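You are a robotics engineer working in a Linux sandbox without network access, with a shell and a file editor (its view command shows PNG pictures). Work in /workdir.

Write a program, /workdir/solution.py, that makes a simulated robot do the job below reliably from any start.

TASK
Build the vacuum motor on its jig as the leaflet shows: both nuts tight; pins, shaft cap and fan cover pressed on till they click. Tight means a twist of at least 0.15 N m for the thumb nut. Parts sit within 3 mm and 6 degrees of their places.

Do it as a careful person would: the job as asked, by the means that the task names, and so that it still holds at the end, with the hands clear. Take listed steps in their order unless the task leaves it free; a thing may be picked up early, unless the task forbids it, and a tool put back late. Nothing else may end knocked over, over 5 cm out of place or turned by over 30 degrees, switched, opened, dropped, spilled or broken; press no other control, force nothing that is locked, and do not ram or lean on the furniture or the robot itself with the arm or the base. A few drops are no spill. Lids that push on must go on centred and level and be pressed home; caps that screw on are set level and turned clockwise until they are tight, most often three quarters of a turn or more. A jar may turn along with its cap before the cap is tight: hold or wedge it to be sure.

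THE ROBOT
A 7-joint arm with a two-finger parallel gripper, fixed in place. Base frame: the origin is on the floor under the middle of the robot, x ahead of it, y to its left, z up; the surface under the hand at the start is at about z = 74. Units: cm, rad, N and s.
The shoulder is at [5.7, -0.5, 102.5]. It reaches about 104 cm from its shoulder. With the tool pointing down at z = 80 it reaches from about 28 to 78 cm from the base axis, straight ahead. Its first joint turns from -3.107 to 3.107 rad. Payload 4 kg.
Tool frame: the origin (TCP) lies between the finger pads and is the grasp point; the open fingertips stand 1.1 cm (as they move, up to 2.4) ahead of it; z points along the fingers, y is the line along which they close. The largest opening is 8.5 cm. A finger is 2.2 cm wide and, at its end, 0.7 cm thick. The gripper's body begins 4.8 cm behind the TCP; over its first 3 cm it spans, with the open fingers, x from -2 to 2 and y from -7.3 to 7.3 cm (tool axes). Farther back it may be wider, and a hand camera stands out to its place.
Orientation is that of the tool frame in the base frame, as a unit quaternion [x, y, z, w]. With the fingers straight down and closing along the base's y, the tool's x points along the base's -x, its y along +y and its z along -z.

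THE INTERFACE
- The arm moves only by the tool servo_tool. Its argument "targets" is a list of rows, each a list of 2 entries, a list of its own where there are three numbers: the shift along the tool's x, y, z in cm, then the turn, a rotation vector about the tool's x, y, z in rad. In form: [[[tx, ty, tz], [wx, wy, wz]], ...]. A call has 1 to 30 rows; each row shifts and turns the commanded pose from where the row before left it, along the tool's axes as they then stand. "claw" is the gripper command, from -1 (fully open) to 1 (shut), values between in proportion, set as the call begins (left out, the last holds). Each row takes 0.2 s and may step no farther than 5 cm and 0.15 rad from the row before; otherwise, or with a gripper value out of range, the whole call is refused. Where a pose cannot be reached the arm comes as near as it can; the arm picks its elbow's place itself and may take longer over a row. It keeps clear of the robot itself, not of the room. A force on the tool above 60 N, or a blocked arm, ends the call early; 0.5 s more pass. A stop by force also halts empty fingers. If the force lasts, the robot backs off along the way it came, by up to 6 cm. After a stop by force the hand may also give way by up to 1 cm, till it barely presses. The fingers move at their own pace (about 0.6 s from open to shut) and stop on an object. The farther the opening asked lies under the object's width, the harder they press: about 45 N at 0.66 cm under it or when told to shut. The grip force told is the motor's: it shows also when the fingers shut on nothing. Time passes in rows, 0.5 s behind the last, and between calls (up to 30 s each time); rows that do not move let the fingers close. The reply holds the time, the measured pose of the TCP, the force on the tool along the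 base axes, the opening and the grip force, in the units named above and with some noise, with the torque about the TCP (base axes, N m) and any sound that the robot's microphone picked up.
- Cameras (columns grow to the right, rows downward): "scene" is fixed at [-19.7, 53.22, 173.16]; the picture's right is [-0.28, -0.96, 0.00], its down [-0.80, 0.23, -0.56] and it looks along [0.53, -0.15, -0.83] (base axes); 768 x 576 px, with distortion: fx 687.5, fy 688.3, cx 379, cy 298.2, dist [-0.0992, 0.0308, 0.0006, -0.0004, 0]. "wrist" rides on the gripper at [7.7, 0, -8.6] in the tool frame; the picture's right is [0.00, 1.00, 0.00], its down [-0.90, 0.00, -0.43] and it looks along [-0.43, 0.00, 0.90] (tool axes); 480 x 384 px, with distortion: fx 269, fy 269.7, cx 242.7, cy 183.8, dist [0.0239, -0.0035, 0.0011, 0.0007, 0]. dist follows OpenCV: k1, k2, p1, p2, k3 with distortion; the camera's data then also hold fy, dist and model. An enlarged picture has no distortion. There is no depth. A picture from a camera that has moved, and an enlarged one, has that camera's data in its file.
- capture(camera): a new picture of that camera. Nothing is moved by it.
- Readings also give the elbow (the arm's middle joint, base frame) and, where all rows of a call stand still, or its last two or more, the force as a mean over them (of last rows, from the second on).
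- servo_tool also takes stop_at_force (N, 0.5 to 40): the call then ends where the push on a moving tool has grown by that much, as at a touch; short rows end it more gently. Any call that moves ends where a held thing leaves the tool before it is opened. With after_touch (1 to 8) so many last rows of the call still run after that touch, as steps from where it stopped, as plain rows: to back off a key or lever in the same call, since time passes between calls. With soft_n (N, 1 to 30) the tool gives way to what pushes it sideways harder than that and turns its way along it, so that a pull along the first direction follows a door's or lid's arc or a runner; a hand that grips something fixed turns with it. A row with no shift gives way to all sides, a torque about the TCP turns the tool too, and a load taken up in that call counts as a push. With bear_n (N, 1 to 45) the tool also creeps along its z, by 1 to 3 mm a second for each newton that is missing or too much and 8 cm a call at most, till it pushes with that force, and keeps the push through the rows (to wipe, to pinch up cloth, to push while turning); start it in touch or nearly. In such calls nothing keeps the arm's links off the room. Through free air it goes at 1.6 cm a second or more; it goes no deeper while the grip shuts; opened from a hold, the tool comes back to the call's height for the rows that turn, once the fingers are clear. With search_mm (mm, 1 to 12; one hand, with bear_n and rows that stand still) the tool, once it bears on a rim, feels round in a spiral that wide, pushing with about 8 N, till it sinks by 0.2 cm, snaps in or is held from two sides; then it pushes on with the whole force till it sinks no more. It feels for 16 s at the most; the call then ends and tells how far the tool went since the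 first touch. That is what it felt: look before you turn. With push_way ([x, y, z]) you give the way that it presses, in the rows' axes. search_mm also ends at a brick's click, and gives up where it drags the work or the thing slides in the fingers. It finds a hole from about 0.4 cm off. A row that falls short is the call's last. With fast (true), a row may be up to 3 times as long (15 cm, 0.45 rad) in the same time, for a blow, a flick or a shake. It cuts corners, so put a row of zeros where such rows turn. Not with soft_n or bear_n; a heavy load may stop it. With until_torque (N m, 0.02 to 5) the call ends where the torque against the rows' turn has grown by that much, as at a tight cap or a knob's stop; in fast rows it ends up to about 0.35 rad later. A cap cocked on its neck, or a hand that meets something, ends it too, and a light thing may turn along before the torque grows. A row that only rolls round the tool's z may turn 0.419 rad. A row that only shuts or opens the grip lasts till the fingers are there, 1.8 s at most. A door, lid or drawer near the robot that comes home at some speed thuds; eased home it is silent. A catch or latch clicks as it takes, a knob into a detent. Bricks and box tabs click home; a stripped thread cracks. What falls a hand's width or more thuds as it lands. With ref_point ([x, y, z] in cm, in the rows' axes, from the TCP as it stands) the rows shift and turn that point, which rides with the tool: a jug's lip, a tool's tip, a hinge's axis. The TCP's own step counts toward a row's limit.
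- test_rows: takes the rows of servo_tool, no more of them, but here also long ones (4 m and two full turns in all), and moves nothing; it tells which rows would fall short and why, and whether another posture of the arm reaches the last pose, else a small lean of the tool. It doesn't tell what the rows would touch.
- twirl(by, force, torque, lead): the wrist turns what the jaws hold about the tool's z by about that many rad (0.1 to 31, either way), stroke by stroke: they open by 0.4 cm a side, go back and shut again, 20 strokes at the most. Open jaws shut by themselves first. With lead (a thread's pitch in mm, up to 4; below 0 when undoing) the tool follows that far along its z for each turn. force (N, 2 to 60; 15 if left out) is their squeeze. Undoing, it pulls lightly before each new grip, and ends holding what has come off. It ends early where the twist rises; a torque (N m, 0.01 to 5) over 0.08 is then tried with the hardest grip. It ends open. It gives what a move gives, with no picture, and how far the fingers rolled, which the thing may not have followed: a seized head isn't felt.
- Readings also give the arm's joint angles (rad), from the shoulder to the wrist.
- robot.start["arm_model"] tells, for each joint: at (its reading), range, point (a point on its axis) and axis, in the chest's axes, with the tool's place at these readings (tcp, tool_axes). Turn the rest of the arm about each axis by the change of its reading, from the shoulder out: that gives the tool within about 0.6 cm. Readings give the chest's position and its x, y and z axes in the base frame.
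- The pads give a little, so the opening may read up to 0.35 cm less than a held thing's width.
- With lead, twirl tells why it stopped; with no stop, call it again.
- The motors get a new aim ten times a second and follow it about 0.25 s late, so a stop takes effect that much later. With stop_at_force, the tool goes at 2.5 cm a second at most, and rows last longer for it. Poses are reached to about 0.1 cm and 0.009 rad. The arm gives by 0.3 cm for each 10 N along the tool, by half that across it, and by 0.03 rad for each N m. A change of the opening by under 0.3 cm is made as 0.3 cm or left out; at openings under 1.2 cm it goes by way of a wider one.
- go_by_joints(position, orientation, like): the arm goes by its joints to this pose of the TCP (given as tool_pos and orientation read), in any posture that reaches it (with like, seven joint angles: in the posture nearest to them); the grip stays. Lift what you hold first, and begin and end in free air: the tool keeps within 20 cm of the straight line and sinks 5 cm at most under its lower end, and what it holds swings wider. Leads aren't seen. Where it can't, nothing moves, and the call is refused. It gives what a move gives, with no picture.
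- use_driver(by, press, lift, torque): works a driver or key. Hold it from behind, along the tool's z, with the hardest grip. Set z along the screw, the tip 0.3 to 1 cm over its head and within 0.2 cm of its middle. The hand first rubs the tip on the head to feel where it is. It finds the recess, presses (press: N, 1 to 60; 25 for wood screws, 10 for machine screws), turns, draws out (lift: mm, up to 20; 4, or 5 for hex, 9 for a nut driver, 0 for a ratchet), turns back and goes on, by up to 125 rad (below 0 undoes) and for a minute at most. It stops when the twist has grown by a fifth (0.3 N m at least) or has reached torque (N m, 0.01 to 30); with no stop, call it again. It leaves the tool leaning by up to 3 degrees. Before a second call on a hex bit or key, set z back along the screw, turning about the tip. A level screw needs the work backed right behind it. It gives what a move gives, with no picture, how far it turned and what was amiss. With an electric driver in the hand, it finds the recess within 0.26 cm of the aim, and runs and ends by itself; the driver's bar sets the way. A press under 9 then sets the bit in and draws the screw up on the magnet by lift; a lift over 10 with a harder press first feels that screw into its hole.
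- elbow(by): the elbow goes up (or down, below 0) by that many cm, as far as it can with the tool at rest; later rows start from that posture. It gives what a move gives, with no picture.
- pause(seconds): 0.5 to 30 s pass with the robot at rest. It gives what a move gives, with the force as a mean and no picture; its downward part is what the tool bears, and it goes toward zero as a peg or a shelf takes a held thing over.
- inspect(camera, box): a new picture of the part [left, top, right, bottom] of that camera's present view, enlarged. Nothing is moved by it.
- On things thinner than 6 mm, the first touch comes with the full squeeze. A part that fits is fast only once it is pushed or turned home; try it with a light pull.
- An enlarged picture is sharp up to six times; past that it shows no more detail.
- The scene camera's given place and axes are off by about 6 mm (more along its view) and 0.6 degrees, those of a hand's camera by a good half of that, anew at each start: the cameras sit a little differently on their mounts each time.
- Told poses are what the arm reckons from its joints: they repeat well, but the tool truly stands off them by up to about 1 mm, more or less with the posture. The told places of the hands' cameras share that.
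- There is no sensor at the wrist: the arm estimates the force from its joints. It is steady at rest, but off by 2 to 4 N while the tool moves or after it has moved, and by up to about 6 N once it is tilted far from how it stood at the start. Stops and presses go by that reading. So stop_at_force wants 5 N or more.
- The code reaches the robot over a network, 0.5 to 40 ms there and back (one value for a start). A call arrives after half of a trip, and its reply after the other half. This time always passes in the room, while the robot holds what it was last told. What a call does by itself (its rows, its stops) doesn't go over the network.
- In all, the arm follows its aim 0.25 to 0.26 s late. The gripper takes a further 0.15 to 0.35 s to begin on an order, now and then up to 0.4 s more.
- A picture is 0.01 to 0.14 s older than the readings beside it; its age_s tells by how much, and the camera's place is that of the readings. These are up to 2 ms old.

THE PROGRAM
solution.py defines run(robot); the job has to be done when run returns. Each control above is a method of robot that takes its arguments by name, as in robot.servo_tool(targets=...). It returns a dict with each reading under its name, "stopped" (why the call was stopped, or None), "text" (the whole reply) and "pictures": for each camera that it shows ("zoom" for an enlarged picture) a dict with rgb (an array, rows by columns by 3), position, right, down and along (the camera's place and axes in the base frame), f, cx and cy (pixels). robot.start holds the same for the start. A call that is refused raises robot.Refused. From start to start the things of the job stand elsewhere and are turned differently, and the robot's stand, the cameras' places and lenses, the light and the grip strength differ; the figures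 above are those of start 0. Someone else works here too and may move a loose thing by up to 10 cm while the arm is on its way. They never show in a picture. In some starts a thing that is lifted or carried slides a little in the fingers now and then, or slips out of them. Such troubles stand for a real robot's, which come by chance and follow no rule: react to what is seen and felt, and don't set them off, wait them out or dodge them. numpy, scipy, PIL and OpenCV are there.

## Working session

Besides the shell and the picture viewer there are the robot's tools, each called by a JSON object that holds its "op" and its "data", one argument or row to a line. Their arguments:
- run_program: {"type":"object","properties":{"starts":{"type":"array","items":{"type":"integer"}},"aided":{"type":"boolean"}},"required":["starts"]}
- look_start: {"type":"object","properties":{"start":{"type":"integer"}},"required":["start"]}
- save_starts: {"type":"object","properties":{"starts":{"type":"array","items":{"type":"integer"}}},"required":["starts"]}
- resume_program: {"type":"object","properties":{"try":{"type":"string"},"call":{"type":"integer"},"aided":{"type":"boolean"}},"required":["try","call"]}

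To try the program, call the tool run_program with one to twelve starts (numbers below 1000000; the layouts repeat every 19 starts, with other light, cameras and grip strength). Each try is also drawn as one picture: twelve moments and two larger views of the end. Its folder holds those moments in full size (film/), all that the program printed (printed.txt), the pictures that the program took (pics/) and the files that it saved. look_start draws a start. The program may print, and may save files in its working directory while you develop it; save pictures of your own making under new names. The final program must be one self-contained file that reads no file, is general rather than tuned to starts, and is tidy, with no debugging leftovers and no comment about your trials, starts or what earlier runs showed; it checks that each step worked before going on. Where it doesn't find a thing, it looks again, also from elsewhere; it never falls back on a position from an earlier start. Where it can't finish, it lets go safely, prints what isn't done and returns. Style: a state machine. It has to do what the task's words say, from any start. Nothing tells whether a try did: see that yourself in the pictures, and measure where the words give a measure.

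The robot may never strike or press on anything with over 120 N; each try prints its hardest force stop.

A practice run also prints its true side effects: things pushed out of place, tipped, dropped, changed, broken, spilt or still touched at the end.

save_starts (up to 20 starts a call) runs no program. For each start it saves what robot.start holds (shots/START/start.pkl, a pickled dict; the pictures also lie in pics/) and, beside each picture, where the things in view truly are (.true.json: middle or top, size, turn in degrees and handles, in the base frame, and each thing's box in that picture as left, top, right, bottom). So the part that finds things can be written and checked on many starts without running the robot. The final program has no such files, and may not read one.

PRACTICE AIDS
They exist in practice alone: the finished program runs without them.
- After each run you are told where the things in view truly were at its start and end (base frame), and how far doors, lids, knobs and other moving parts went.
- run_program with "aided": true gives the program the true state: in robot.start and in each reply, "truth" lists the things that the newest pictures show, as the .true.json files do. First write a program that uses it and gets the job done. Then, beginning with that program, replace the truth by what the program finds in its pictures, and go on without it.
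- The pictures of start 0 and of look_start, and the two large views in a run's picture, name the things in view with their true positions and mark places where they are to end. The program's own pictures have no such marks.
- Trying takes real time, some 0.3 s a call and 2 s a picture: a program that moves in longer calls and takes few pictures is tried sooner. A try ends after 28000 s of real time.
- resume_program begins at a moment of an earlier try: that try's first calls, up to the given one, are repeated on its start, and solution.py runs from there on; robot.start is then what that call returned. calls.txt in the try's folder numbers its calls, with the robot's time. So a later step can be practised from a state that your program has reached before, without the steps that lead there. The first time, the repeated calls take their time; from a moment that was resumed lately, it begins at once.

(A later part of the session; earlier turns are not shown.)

View /tmp/v/f.png

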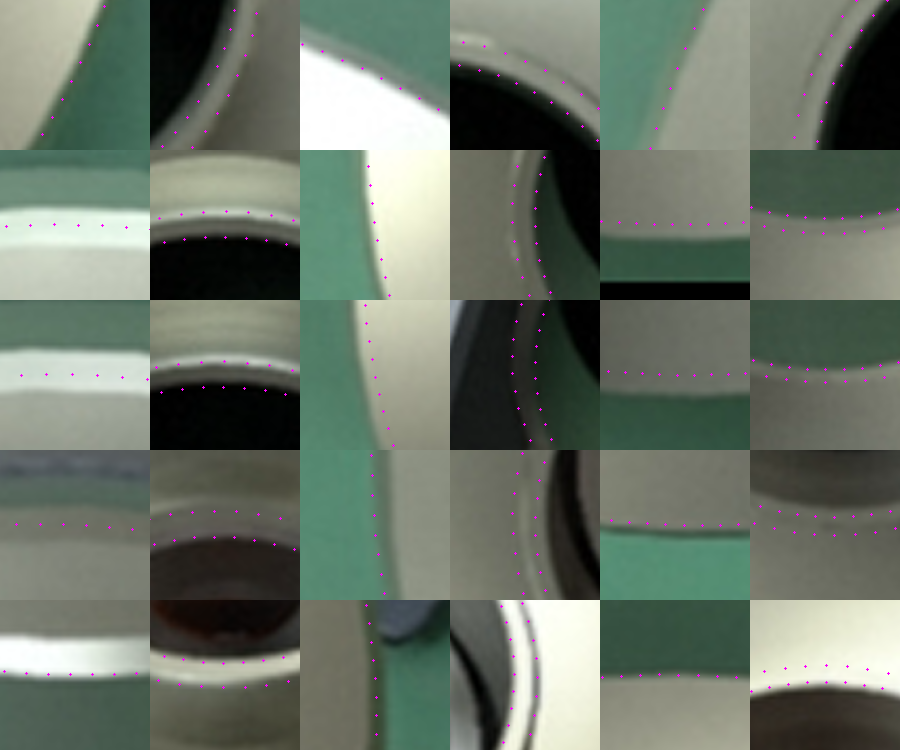

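```bash
cd /workdir; ls dev; wc -l dev/m*.py
```

```text
__pycache__
_e.py
_t.py
benches
build.py
cal2.py
calib0.py
dbg.py
delta0.npy
dry.py
dry2.py
ed.py
fake.py
leaf.py
lg.sh
look.py
m1_geometry.py
m2_shapes.py
m3_parts.py
m4_vision.py
m5_finder.py
m6_hand.py
m7_arm.py
m8_bench.py
m9_plan.py
ma_build.py
mb_job.py
meas.py
meas2.py
meas3.py
meas4.py
mkb.py
mont.py
old_m9.py
old_ma.py
old_vision.py
pp.py
py
sm.py
sv.py
t1.py
tf.py
tf2.py
th.py
tl.py
top.py
tp.py
tp2.py
tp3.py
use.sh
util.py
x0.py
x1.py
   101 dev/m1_geometry.py
    98 dev/m2_shapes.py
   218 dev/m3_parts.py
   242 dev/m4_vision.py
   234 dev/m5_finder.py
   141 dev/m6_hand.py
   145 dev/m7_arm.py
   251 dev/m8_bench.py
   265 dev/m9_plan.py
   265 dev/ma_build.py
   393 dev/mb_job.py
    37 dev/meas.py
    61 dev/meas2.py
    24 dev/meas3.py
    20 dev/meas4.py
     7 dev/mkb.py
    12 dev/mont.py
  2514 total
```

```bash
cd /workdir; cat dev/ma_build.py
```

```text
from m9_plan import *


# ---------------------------------------------------------------- the skills

ON_TABLE = np.array([0.4, 0.4, 0.04, 0.0, 0.0, 0.16])
ON_JIG = np.array([0.07, 0.07, 0.04, 0.0, 0.0, 0.01])
IN_PLACE = np.array([0.15, 0.15, 0.3, 0.04, 0.04, 0.03])
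ASKEW = np.array([1.0, 1.0, 0.8, 0.15, 0.15, 0.15])
JUST_TAKEN = np.array([0.1, 0.06, 0.015, 0.0, 0.004, 0.01])
IN_HAND = np.array([0.06, 0.03, 0.015, 0.0, 0.02, 0.01])
SLID = np.array([0.5, 0.05, 0.5, 0.03, 0.25, 0.12])
PRESS_FACES = {BEARING: (0.8, 1.3), PIN: (2.59, 0.0), CAP: (2.0, 0.0), COVER: (4.3, 4.9), SEAL: (0.95, 4.8)}
LOOKALIKES = {BRACKET: turns_of(0.0, np.pi / 6)[1:6], CAP: [shift(z=2.0) @ INVERTED],
              PIN: [shift(z=4.09) @ INVERTED]}
HARDEST_PRESS = 52.0
NUT_LEAD, NUT_TORQUE, NUT_WAIST = 0.8, 0.25, 1.2


class Ruined(Trouble):
    """The work is no longer on its jig."""


class Worker:
    """Looks at, takes, puts in and fastens one part."""

    def __init__(self, arm, bench):
        self.arm, self.bench = arm, bench
        self.grip = self.tracing = self.pressed_across = None

    def locate(self, thing):
        """Looks at a loose part from close by, and if need be from another side; tells whether it is there."""
        bench, pictures, tumbled = self.bench, [], thing in self.bench.tumbled
        outlooks = sorted(bench.outlooks(thing), key=lambda look: look[0] + 1.5 * angle_between(look[1], Z))
        aside = [look for look in outlooks if angle_between(look[1], outlooks[0][1]) > (0.5 if tumbled else 0.35)]
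        for _, _, tool in outlooks[:1] + aside[:1]:
            bench.travel(tool)
            pictures.append(self.arm.picture_of(thing, 3.0 if tumbled else 1.5))
            if not tumbled and self.recognise(thing, pictures[-1:]) > SEEN:
                return True
        return tumbled and self.make_out(thing, pictures)

    def recognise(self, thing, pictures):
        """Fits a part that lies as it was thought to, or as something that looks much like that. Gives how well the
        pictures bear it out."""
        others = self.bench.things(but=thing)
        place, borne = coloured_fit(thing, pictures, ON_TABLE, others)
        for change in LOOKALIKES.get(thing.kind, ()):
            other, better = coloured_fit(Thing(thing.kind, thing.pose @ change), pictures, ON_TABLE, others)
            place, borne = (other, better) if better > borne + 0.02 else (place, borne)
        if borne > SEEN:
            thing.pose = place
        return borne

    def make_out(self, thing, pictures):
        """Finds how a part lies that has fallen or toppled; tells whether it is there."""
        bench, borne = self.bench, self.recognise(thing, pictures)
        place, better = hunt(thing.kind, pictures, thing.middle, 2.0, bench.things(but=thing), bench.floor)
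        if better > max(borne + 0.05, MADE_OUT):
            loose = Thing(thing.kind, place)
            flat = Thing(thing.kind, at_rest(loose, bench.floor))
            near = np.abs(flat.skin - loose.skin).max() < 0.35
            thing.pose = flat.pose if near and self.recognise(flat, pictures) > SEEN else place
        elif borne <= SEEN:
            return False
        bench.tumbled.remove(thing)
        return True

    def take(self, thing, grasp):
        arm, bench, name = self.arm, self.bench, thing.kind.name
        arm.open_to(grasp.opening)
        bench.travel(raised(thing.pose @ grasp.tool, 4.0))
        place, borne = fit(thing, [arm.picture_of(thing)], ON_TABLE * 0.4, bench.things())
        if borne < SEEN:
            raise Trouble(f"the {name} doesn't show under the fingers")
        thing.pose, goal = place, place @ grasp.tool
        if arm.move(shift(z=1.5) @ goal, within=0.5, stop_at_force=15) or arm.move(goal, 0.15, 0.5, stop_at_force=12):
            raise Trouble(f"the fingers met something on their way to the {name}")
        arm.open_to(0.0)
        aside = (inverse(arm.pose) @ thing.pose @ grasp.tool)[1, 3]
        thing.pose, self.grip = pose(-aside * arm.pose[:3, 1]) @ thing.pose, grasp.grip
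        if not -0.38 < arm.opening - grasp.grip.width < 0.28 + 0.1 * grasp.grip.width or not self.trace(thing):
            arm.open_to(grasp.opening)
            raise Trouble(f"the fingers did not get the {name}")
        arm.held, arm.held_width = thing, grasp.grip.width

    def lift(self):
        """Lifts the held part clear of what it lay on or stood in."""
        thing, others = self.arm.held, self.bench.things(but=self.arm.held)
        clear = (z for z in (3, 5, 8, 11, 14) if gap_between(Thing(thing.kind, shift(z=z) @ thing.pose), others, 1) > 0.3)
        self.arm.rise(next(clear, 3))

    def glance(self, thing):
        """A picture of the part in the fingers, the other things, the pads' pose, and that pose turned to the ray
        from the camera, along which the picture tells least."""
        picture, pads = self.arm.picture_of(thing, 1.2), self.arm.pose @ shift(z=tip_of(self.grip.width) - 0.6)
        ray = carry(inverse(pads), picture.eye[:3, 3])
        return picture, self.bench.things(but=thing), pads, pads @ spin(Y, np.arctan2(-ray[0], -ray[2]))

    def trace(self, thing):
        """Measures how the fingers have taken the part, and keeps how it looks there; tells whether it shows."""
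        picture, others, _, along_ray = self.glance(thing)
        place, borne = fit(thing, [picture], ON_TABLE / 2, others)
        if borne > max(fit(thing, [picture], JUST_TAKEN, others, along_ray)[1] + 0.15, 0.5):
            thing.pose = place
        thing.pose, borne = fit(thing, [picture], JUST_TAKEN + self.grip.play, others, along_ray)
        self.tracing = traced(thing, picture, others) if borne > SEEN else None
        return borne > SEEN

    def look_in_hand(self, thing):
        """Measures how the part sits in the fingers, going by how it looked when it was taken. Gives how well the
        picture bears that out, and whether the part has slid."""
        (picture, others, pads, along_ray), before = self.glance(thing), thing.pose
        near = fit(Thing(self.tracing, before), [picture], IN_HAND + self.grip.play, others, along_ray)
        far = fit(Thing(self.tracing, before), [picture], SLID + self.grip.play, others, pads)
        thing.pose, borne = far if far[1] > max(near[1] + 0.12, 0.45) else near
        change = step_of(inverse(pads) @ thing.pose @ inverse(before) @ pads)
        return borne, np.linalg.norm(change[:3]) > 0.3 or np.linalg.norm(change[3:]) > 0.1

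    def sight(self, things, pictures):
        """The small motion that brings things which stand together in line with the pictures, and how well those bear
        it out."""
        others = [other for other in self.bench.things() if other not in things]
        motion, borne = fit(Thing(Assembly(things), np.eye(4)), pictures, ON_JIG, others)
        return motion if borne > SEEN else np.eye(4), borne

    def tool_for(self, target, goal, height):
        """The tool's pose that has the held part that far from its goal."""
        return goal @ pose(target.way * height) @ inverse(self.arm.held.pose) @ self.arm.pose

    def hover(self, target, goal):
        """The tool's pose that has the held part short of its goal, and so far that nothing hides it from the camera."""
        arm, others = self.arm, self.bench.things(but=self.arm.held)
        points = carry(inverse(arm.pose) @ arm.held.pose, self.tracing.edges[:, :3])
        near, *farther = (self.tool_for(target, goal, target.entry + more) for more in (2, 4, 6, 8, 11))
        tools = [near] + [tool for tool in farther if np.isfinite(awkwardness(tool))
                          and clearance(tool, arm.opening, others, self.bench.floor) > 0.3]
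        return max(tools, key=lambda tool: min(in_sight(carry(tool, points), (tool @ arm.mount)[:3, 3], others).mean(), 0.9))

    def insert(self, target, goal):
        """Takes the held part in, feeling round for the way if it sticks; tells whether it may be let go."""
        arm, way = self.arm, goal[:3, :3] @ target.way
        depth = target.entry - target.release
        end = target.release - 0.22 * (depth < 0.3) if target.release else -0.4
        enough = target.caught if target.step and target.step.finish == "press" else target.release + min(0.3, depth / 4)

        def height():
            return offsets(arm.held.pose, goal, target.way)[0]

        for above, pace in ((1.1, 0.6), (0.4, 0.4)):
            if height() > target.entry + above:
                arm.move(self.tool_for(target, goal, target.entry + above), pace=pace, stop_at_force=15)
        arm.run(straight_path(arm.aim, self.tool_for(target, goal, end), 0.3), stop_at_force=10)
        if not target.entry:
            return height() < 0.45
        for search in ({},) if depth < 0.5 else ({}, {"search_mm": 3}, {"search_mm": 5}):
            for _ in range(3):
                before = height()
                if before > enough:
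                    arm.bear(-way, 12, 0.4 if search else 1.0, **search)
                if height() > before - 0.15:
                    break
                if height() > enough:
                    arm.feel(way * (end - height()), 10, 0.3)
        return height() < max(enough, target.caught) and offsets(arm.held.pose, goal, target.way)[1] < 0.8

    def let_go(self, grasp):
        self.arm.open_to(grasp.let_go)
        self.arm.move(raised(self.arm.aim, 4.0), within=1.0, pace=1.5)

    def shed(self, grasp):
        """After a slip: where the fingers still have the part by some end, sets it down."""
        arm = self.arm
        arm.open_to(0.0)
        if arm.opening > 0.25:
            arm.feel(-Z * (arm.pose[2, 3] - self.bench.floor - 2.5), 8)
            arm.open_to(grasp.opening)

    def screw(self, goal):
        """Takes the nut that stands on its rod afresh from straight above and runs it down; tells whether it is
        tight, so that a second try turns it no farther."""
        arm = self.arm
        arm.open_to(self.grip.width + 0.9)
        point = goal[:3, 3] + Z * (NUT_WAIST + tip_of(self.grip.width))

        def set_tips(above):
            tool = pose(point + Z * above, between(arm.aim[:3, 2], -Z) @ arm.aim[:3, :3])
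            arm.move(tool, 0.12 + above, 0.4, stop_at_force=12)
            return apart(arm.pose, tool) < 0.5 and not arm.fell_short

        set_tips(1.0)
        for _ in range(7):
            if not set_tips(0.0):
                break
            reply = arm.note(arm.robot.twirl(by=31.0, lead=NUT_LEAD, torque=NUT_TORQUE))
            if "torque" in (reply["stopped"] or "") and reply["fingers rolled"] < 0.5:
                return True
            if arm.opening < self.grip.width / 2:
                break
        return False

    def pressing_pose(self, thing, goal, again):
        """The tool's pose with the fingertips on the seated part: clear of other things, with one finger on the side
        that stands high, and if it is pressed again, across the way they stood before."""
        bench, (face, opening) = self.bench, PRESS_FACES[thing.kind]
        point, others = carry(goal, Z * face), bench.things(but=thing)

        def merit(tool):
            room = min(clearance(shift(z=z) @ tool, opening, others, bench.floor, 0.5) for z in (0.3, 2, 5))
            same = abs(tool[:3, 1] @ self.pressed_across) if again else 0.0
            return room - 0.3 * awkwardness(tool) + 3 * abs(tool[:3, 1] @ thing.pose[:3, 2]) - 0.15 * same

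        tool = max((pose(point + Z * tip_of(opening), hand_axes(heading(point - SHOULDER) + yaw))
                    for yaw in np.linspace(-2.4, 2.4, 49)), key=merit)
        self.pressed_across = tool[:3, 1]
        return tool, opening

    def press(self, thing, goal, clicks, again):
        """Presses the part down with the fingertips, harder and harder, till it clicks or sits and sinks no more;
        tells whether it did."""
        arm, heard, (tool, opening) = self.arm, self.arm.clicks, self.pressing_pose(thing, goal, again)
        over = max(thing.pose[2, 3] - goal[2, 3], 0) + 0.7
        arm.open_to(opening)
        self.bench.travel(shift(z=over + 4) @ tool)
        arm.move(shift(z=over + 0.7) @ tool, stop_at_force=10)
        arm.move(shift(z=over) @ tool, pace=0.4, stop_at_force=10)
        arm.feel(-Z * (over + 0.4), 8, 0.3)
        heights, pushed = [np.inf, np.inf], np.zeros(3)
        for _ in range(18 + int(over / 0.3)):
            off, force = arm.pose[:3, 3] - tool[:3, 3], np.array(arm.reply["wrist_force"])
            heights.append(off[2])
            seated = not clicks and heights[-1] < 0.22 and heights[-3] - heights[-1] < 0.06
            if seated or arm.clicks > heard or force[2] > HARDEST_PRESS:
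                break
            way = (0.015 * force - 0.5 * off) * [1, 1, 0] - 0.3 * Z
            if arm.creep(way)["stopped"]:
                pushed = np.zeros(3)
                break
            pushed = pushed + way
        arm.creep(0.6 * Z - pushed, 0.5)
        if thing.kind is not BEARING:
            arm.open_to(opening + 0.6)
        arm.rise(3.0 + over)
        return seated or arm.clicks > heard

    def examine(self, thing, goal, target, base):
        """Looks at a part that was put on base, from two sides. Gives the motion that brings base in line with the
        pictures, and the part's pose in them; None for that where it doesn't show near its goal."""
        bench, pictures = self.bench, []
        outlooks = bench.outlooks(thing)
        pairs = [(a[0] + b[0] - 1.5 * min(angle_between(a[1], b[1]), 0.75), a[2], b[2]) for a in outlooks for b in outlooks]
        for tool in sorted(min(pairs, key=lambda pair: pair[0])[1:], key=lambda tool: apart(tool, self.arm.pose)):
            bench.travel(tool)
            pictures.append(self.arm.picture_of(thing, max(4.5 - thing.kind.radius, 1.0)))
        (motion, shown), others = self.sight(base, pictures), bench.things(but=thing)
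        guesses = [Thing(thing.kind, motion @ goal @ pose(target.way * height))
                   for height in np.linspace(0, target.entry, 2 + int(target.entry))]
        fits = [coloured_fit(guess, pictures, IN_PLACE, others) for guess in guesses]
        if max(borne for _, borne in fits) < 0.5:
            fits += [coloured_fit(Thing(thing.kind, fit(guess, pictures, ASKEW, others)[0]), pictures, IN_PLACE, others)
                     for guess in guesses]
        place, borne = max(fits, key=lambda pair: pair[1] * (offsets(pair[0], motion @ goal, target.way)[0] > -0.5))
        if borne <= SEEN and shown < 0.12:
            raise Ruined(f"neither the {thing.kind.name} shows nor what it was put on")
        return motion, place if borne > SEEN else None
```

```bash
cd /workdir; cat dev/mb_job.py
```

```text
from ma_build import *


# ---------------------------------------------------------------- the leaflet's steps

class Step:
    """One part to build in. place is its pose on the end frame; entry, caught, release and way are those of its Target.

    finish: what makes it fast: "press", "click" (pressed till it clicks) or "screw".
    """

    def __init__(self, name, kind, place, entry, caught, release=0.0, way=Z, finish=None):
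        self.name, self.kind, self.place, self.way, self.finish = name, kind, place, way, finish
        self.entry, self.caught, self.release = entry, caught, release


HALF_TURN = spin(Z, np.pi)
STEPS = [
    Step("end frame", FRAME, shift(), 1.2, 0.7),
    Step("lower bearing", BEARING, shift(z=0.9), 0.7, 1.0, 0.68, finish="press"),
    Step("stator", STATOR, shift(z=4.35), 6.6, 5.5),
    Step("rotor", ROTOR, shift(z=0.5), 8.5, 1.6),
    Step("first brush holder", HOLDER, shift(*PIN_HOLE, 2.36), 4.2, 1.5, way=X),
    Step("second brush holder", HOLDER, HALF_TURN @ shift(*PIN_HOLE, 2.36), 4.2, 1.5, way=X),
    Step("first lock pin", PIN, shift(*PIN_HOLE, 2.66), 1.5, 1.0, 0.55, finish="click"),
    Step("second lock pin", PIN, shift(*-PIN_HOLE, 2.66), 1.5, 1.0, 0.55, finish="click"),
    Step("fan bracket", BRACKET, shift(z=8.2), 4.6, 1.5),
    Step("upper bearing", BEARING, shift(z=10.5), 3.9, 3.5, 0.72, finish="press"),
    Step("first thumb nut", NUT, shift(*ROD, 10.29), 1.4, 0.9, 0.2, finish="screw"),
    Step("second thumb nut", NUT, shift(*-ROD, 10.29), 1.4, 0.9, 0.2, finish="screw"),
    Step("spacer", SPACER, shift(z=11.3), 3.1, 2.65),
    Step("impeller", IMPELLER, shift(z=12.3), 2.1, 1.5),
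    Step("collar", COLLAR, shift(z=12.5), 1.9, 1.6, 1.55),
    Step("shaft cap", CAP, shift(z=13.42), 1.0, 0.65, 0.45, finish="click"),
    Step("fan cover", COVER, shift(z=10.0), 4.6, 0.8, 0.3, finish="click"),
    Step("inlet seal", SEAL, shift(z=14.38), 1.1, 1.1, 0.75, finish="press"),
]
MOST_SETBACKS, MOST_MOVES, MOST_PRESSES, MOST_SEARCHES = 7, 14, 4, 30


class BadHold(Trouble):
    """The part can't be put in as it sits in the fingers."""


class Job:
    """The state machine. Each state is a method that does its part and returns the next state; where something
    goes wrong, it raises Trouble, which leads to the state recover."""

    def __init__(self, robot):
        self.robot, self.arm = robot, Arm(robot)
        self.bench = Bench(self.arm)
        self.worker = Worker(self.arm, self.bench)
        self.todo = list(STEPS)
        self.in_the_way = []
        self.part = self.move = self.lost = self.trouble = None
        self.setbacks = self.moves = self.searches = self.presses = self.set_downs = self.clicks = 0
        self.surveyed = self.fast = False

    def run(self, state):
        while state:
            try:
                state = state()
            except (Trouble, self.robot.Refused, ArithmeticError, LookupError, ValueError, cv2.error) as trouble:
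                print(f"{self.todo[0].name}: {trouble}")
                self.trouble, self.setbacks = trouble, self.setbacks + 1
                state = self.recover if self.setbacks < MOST_SETBACKS + 3 else None
        print("Not done: " + ", ".join(step.name for step in self.todo) if self.todo else "The motor is built.")

    # ------------------------------------------------------------ what the states go by

    @property
    def base(self):
        """The things on which the present move puts its part."""
        if self.move.target.step:
            return self.bench.built or [self.bench.jig]
        return [self.bench.stand]

    def place_of(self, step):
        frame = self.bench.built[0].pose if self.bench.built else self.bench.jig.pose @ shift(z=PLATE_TOP)
        return frame @ step.place

    def target_for(self, part):
        """Where the part goes next: into the work, or first to where it stands the right way up."""
        kind, up = part.kind, part.pose[2, 2]
        if up > 0.8:
            step = next(step for step in self.todo if step.kind is kind)
            goals = [(self.place_of(step) @ own_turn, 0.0) for own_turn in turns_of(kind.period)]
            return Target(goals, GRIPS[kind][:1], step.way, step.entry, step.release, step.caught, step)
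        if up > -0.5 and kind in (ROTOR, PIN):
            return self.socket(kind)
        return self.righting(part)

    def righting(self, part):
        """The target of turning the part upright, or as far toward that as one move can."""
        bench, up = self.bench, part.pose[2, 2]
        tipping = np.cross(Z, part.pose[:3, 2] if up > -0.95 else SHOULDER - part.middle)
        own_turn = spin(Z, np.pi / 2 - heading(tipping @ part.pose[:3, :3]))
        rest = (UPRIGHT if up > -0.2 else LEANING if up > -0.75 else LYING) @ own_turn
        for gap in (0.0,) if part.kind is CAP and up > -0.2 else (0.0, 0.5, 1.0):
            target = on_the_mat(bench, part, rest, gap)
            move = Planner(bench, part, []).best(target)
            if move and move.cost < 3.6:
                break
        return target

    def socket(self, kind):
        """The target of standing the rotor or a pin in the stand, so that it can be taken from above."""
        seats, entry, release = ([(*SOCKET, 0.42)], 2.8, 0.0) if kind is ROTOR else ([(*at, 1.65) for at in PIN_RESTS], 1.5, 0.8)
        seats = [self.bench.stand.pose @ shift(*seat) for seat in seats]
        others = [other for other in self.bench.loose if other is not self.part]
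        goals = [(seat @ own_turn, 0.0) for seat in seats for own_turn in turns_of(0.0)
                 if gap_between(Thing(kind, seat), others, 0.2) >= 0.2]
        return Target(goals, GRIPS[kind][1:2], Z, entry, release, 1.0)

    def hinders(self, part):
        """Whether the part lies where the work will be, or would be hard to take once the work has grown."""
        bench, fixtures = self.bench, [thing for thing in self.bench.things() if thing not in self.bench.loose]
        work = [Thing(step.kind, self.place_of(step)) for step in STEPS]
        before = work[:max(k for k, step in enumerate(STEPS) if step.kind is part.kind)]
        return bool(before) and (gap_between(part, work, 1.5) < 1.5 or Planner(bench, part, fixtures + before).hardship()
                                 >= Planner(bench, part, fixtures).hardship() + 0.6)

    def next_move(self, planner, target):
        """The part's move to the target, or to a free place if it is in the way or goes on more easily from there."""
        move = None if self.part in self.in_the_way else planner.best(target)
        if move is None or move.cost > (1.8 if target.step else 3.0 if target.entry else 4.0):
            halt, onward = planner.halt(target)
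            if self.part in self.in_the_way or onward + 1.2 < (move.cost if move else np.inf):
                return halt
        return move

    def blocker(self, target):
        """The loose part that most likely keeps the present one from getting to the target."""
        bench, part = self.bench, self.part
        spots = np.array([part.middle] + [goal[:3, 3] for goal, _ in target.goals[:1]])
        near = sorted((other for other in bench.loose if other not in self.in_the_way + [part]),
                      key=lambda other: other.distance(spots).min())[:4]
        stuck = Planner(bench, part, bench.things(but=part)).stuck()
        for gone in [[other] for other in near] + [near[:2], near] if near else ():
            planner = Planner(bench, part, [thing for thing in bench.things(but=part) if thing not in gone])
            if not planner.stuck() and (stuck or planner.best(target) or np.isfinite(planner.halt(target, spots=1)[1])):
                return gone[0]
        if part in self.in_the_way:
            self.in_the_way.remove(part)
        elif self.setbacks > 1:
            bench.ghosts.append(part)
            self.lose(part)
        raise Trouble(f"there is no way to move the {part.kind.name}")

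    def lose(self, part):
        """Gives up the part's place. It is looked for round there, unless that was a mere guess after an earlier loss."""
        if self.lost is None or part not in self.bench.tumbled:
            self.lost = part
        self.bench.lose(part)
        return self.search

    # ------------------------------------------------------------ the states

    def survey(self):
        """Finds the fixtures and the parts, and measures the camera against the jig."""
        bench, pictures = self.bench, []
        for offset in (0.0, 0.23):
            overview = self.arm.overview()
            if bench.leaflet is None:
                bench.find_leaflet(overview)
            bench.map_table(pictures + [overview])
            pictures += bench.sweep(offset)
            if not bench.find_fixtures(pictures):
                continue
            if self.arm.mounts is not None:
                bench.calibrate(pictures)
            bench.find_missing(pictures)
            if bench.leaflet and not bench.missing:
                break
        if not bench.find_fixtures(pictures):
            raise Trouble("the jig and its stand don't show")
        bench.map_table(pictures)
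        self.in_the_way, self.surveyed = [part for part in bench.loose if self.hinders(part)], True
        return self.choose

    def choose(self):
        """Settles which part is handled next."""
        bench, self.move = self.bench, None
        if not self.todo:
            return None
        self.in_the_way = [part for part in self.in_the_way if part in bench.loose]
        place = self.place_of(self.todo[0])
        parts = self.in_the_way[-1:] or [part for part in bench.loose if part.kind is self.todo[0].kind]
        if not parts:
            return self.search
        self.part = self.part if self.part in parts else min(parts, key=lambda part: apart(part.pose, place))
        return self.locate

    def locate(self):
        self.bench.merits.pop(self.part, None)
        if not self.worker.locate(self.part):
            self.bench.ghosts.append(self.part)
            return self.lose(self.part)
        self.lost = None
        return self.plan

    def search(self):
        """Looks for a part that has gone: round where it was last, from several sides, then all over the bench."""
        bench, known, self.searches = self.bench, list(self.bench.loose), self.searches + 1
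        if self.searches > MOST_SEARCHES:
            return self.give_up
        kind = self.lost.kind if self.lost else self.todo[0].kind
        count = bench.missing.count(kind)
        for _ in bench.comb(kind, self.lost and self.lost.middle, 0.16 * (self.setbacks % 3)):
            if bench.missing.count(kind) < count:
                self.in_the_way += [part for part in bench.loose if part not in known and not bench.built and self.hinders(part)]
                return self.choose
        bench.ghosts.clear()
        self.lost = self.lost if kind is self.todo[0].kind else None
        raise Trouble(f"the {kind.name} doesn't show anywhere")

    def plan(self):
        """Plans the part's next move: straight on, by way of a handier place, or after a neighbour has made room."""
        part, self.moves = self.part, self.moves + 1
        if self.moves > MOST_MOVES + 3 * len(self.bench.loose) * (not self.bench.built):
            return self.give_up
        target = self.target_for(part)
        move = self.next_move(Planner(self.bench, part, self.bench.things(but=part)), target)
        if move is None:
            self.in_the_way.append(self.blocker(target))
            return self.choose
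        self.move, self.presses, self.set_downs, self.fast, self.clicks = move, 0, 0, False, self.arm.clicks
        return self.grasp

    def grasp(self):
        move = self.move
        self.worker.take(self.part, move.grasp)
        height, aside, _ = offsets(self.part.pose, move.goal, move.target.way)
        if move.target.step and aside < 0.3 and -0.5 < height < move.target.entry - 0.3:
            return self.insert
        self.worker.lift()
        return self.carry

    def carry(self):
        """Takes the part over its goal, and looks there at both."""
        arm, bench, worker = self.arm, self.bench, self.worker
        for _ in range(3):
            move = self.move
            bench.travel(worker.hover(move.target, move.goal))
            borne, slid = worker.look_in_hand(self.part)
            if borne < LIKELY:
                raise BadHold(f"the {self.part.kind.name} doesn't show as it was taken")
            if not slid:
                break
            held = Grasp(move.grasp.grip, inverse(self.part.pose) @ arm.pose, 0.0)
            other = Planner(bench, self.part, bench.things(but=self.part)).best(move.target, held)
            if other is None:
                raise BadHold(f"the {self.part.kind.name} has slid too far in the fingers")
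            move.grasp, move.goal = held, other.goal
        near = worker.tool_for(move.target, move.goal, move.target.entry + 2.0)
        if apart(arm.pose, near) > 1.0:
            bench.travel(near)
        if move.target.entry:
            move.sighted, _ = worker.sight(self.base, [arm.picture(Assembly(self.base).skin)])
        return self.insert

    def insert(self):
        move = self.move
        if not self.worker.insert(move.target, move.sighted @ move.goal):
            raise Trouble(f"the {self.part.kind.name} doesn't go in" if move.target.entry else "the place isn't free")
        return self.release

    def release(self):
        step = self.move.target.step
        if step and step.finish == "screw":
            self.fast = self.worker.screw(self.move.sighted @ self.move.goal)
            self.arm.rise(5.0)
        else:
            self.worker.let_go(self.move.grasp)
        if self.move.target.entry:
            return self.check
        self.part.pose, gap = shift(z=-self.move.target.gap) @ self.move.goal, self.move.target.gap
        if gap or min(abs(rest[2, 2] - self.part.pose[2, 2]) for rest in (UPRIGHT, self.part.kind.rests[0])) > 0.02:
            self.bench.tumbled.add(self.part)
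        if self.part in self.in_the_way:
            self.in_the_way.remove(self.part)
        return self.choose

    def check(self):
        """Looks at how the part sits, and goes on, presses it, or takes it up again."""
        part, move, step = self.part, self.move, self.move.target.step
        motion, place = self.worker.examine(part, move.goal, move.target, self.base)
        if place is None:
            self.setbacks += 1
            return self.lose(part)
        part.pose = inverse(motion) @ place
        if not step:
            part.pose = place
            return self.plan
        height, aside, tilt = offsets(part.pose @ pose(part.kind.middle), move.goal @ pose(part.kind.middle), step.way)
        self.follow(motion)
        pressed = step.finish in ("press", "click") and self.presses < MOST_PRESSES and (not self.fast or height > 0.2)
        if aside > 0.3 + 0.05 * height * pressed or tilt > (0.16 if pressed else 0.09):
            raise Trouble(f"the {part.kind.name} sits askew")
        if pressed:
            return self.press
        if height > (0.28 if self.fast or not step.finish else 0.15) or (step.finish == "screw" and not self.fast):
            raise Trouble(f"the {part.kind.name} isn't home")
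        return self.accept

    def follow(self, motion):
        """Takes over how far the work has shifted and turned within its play on the jig."""
        if self.bench.built:
            motion = shift(*motion[:2, 3]) @ spin(Z, heading(motion[:3, 0]))
            for thing in self.bench.built + [self.part]:
                thing.pose = motion @ thing.pose
            self.move.goal = motion @ self.move.goal

    def press(self):
        clicks, self.presses = self.todo[0].finish == "click", self.presses + 1
        self.fast = self.worker.press(self.part, self.move.goal, clicks, self.presses > 1)
        self.fast = self.fast or (clicks and self.arm.clicks > self.clicks)
        return self.check

    def accept(self):
        bench, part, step = self.bench, self.part, self.todo.pop(0)
        off = inverse(self.move.goal) @ part.pose
        part.pose = self.move.goal @ (UPRIGHT if bench.built else shift(*off[:2, 3]) @ spin(Z, heading(off[:3, 0])))
        bench.loose.remove(part)
        bench.built.append(part)
        bench.shunned.clear()
        self.setbacks = self.moves = self.searches = 0
        print(f"{step.name}: done")
        return self.choose

    def recover(self):
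        """Gets the hand clear after a setback, and settles where to go on from."""
        arm, move, part = self.arm, self.move, self.part
        if move and not isinstance(self.trouble, Dropped):
            self.bench.shunned.append(arm.pose)
        if arm.held:
            height, aside, _ = offsets(part.pose, move.goal, move.target.way)
            if aside < 1.5 and height < move.target.entry + 1.0:
                arm.move(pose(move.goal[:3, :3] @ move.target.way * (move.target.entry + 1.5 - height)) @ arm.aim, 1.0, 1.0)
            again = move.target.entry and self.setbacks % 3 and self.setbacks < MOST_SETBACKS
            return self.carry if again and not isinstance(self.trouble, BadHold) else self.put_down
        if isinstance(self.trouble, Dropped):
            self.worker.shed(move.grasp)
        arm.rise(4.0)
        if self.setbacks >= MOST_SETBACKS or isinstance(self.trouble, Ruined):
            return self.give_up
        if not self.surveyed:
            return self.survey
        return self.retrace if isinstance(self.trouble, Dropped) else self.choose

    def retrace(self):
        """Looks for a part that has slipped out: at its goal or where it came from if it was over either."""
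        part, move = self.part, self.move
        self.bench.ghosts.clear()
        if move.target.entry and offsets(part.pose, move.goal, move.target.way)[1] < 2.5:
            return self.check
        if np.linalg.norm((part.pose - move.origin)[:2, 3]) > 2.5:
            return self.lose(part)
        part.pose = move.origin
        self.bench.tumbled.add(part)
        return self.locate

    def put_down(self):
        """Sets the held part down where it can be taken afresh; where no such place can be reached, straight down."""
        bench, part = self.bench, self.part
        held = Grasp(self.move.grasp.grip, inverse(part.pose) @ self.arm.pose, 0.0)
        targets = ([self.socket(part.kind)] if part.kind in (ROTOR, PIN) else []) + [
            on_the_mat(bench, part, rest @ own_turn) for rest in (UPRIGHT, LYING)
            if part.kind.rests_as(rest)
            for own_turn in (turns_of(0.0, np.pi / 6) if abs(rest[2, 2]) < 0.5 else [UPRIGHT])]
        moves = [move for target in targets if (move := Planner(bench, part, bench.things(but=part)).best(target, held))]
        self.set_downs += 1
        if moves and self.set_downs < 3:
            move = self.move = min(moves, key=lambda move: move.cost)
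            bench.travel(self.worker.tool_for(move.target, move.goal, move.target.entry + 3.0))
            self.worker.insert(move.target, move.goal)
            place = move.goal
        else:
            self.arm.feel(-Z * (self.arm.pose[2, 3] - bench.floor), 8)
            place = part.pose
        self.worker.let_go(held)
        part.pose = place
        bench.tumbled.add(part)
        return self.give_up if self.setbacks >= MOST_SETBACKS else self.choose

    def give_up(self):
        self.arm.rise(6.0)
        return None


def run(robot):
    job = Job(robot)
    job.run(job.survey)
```

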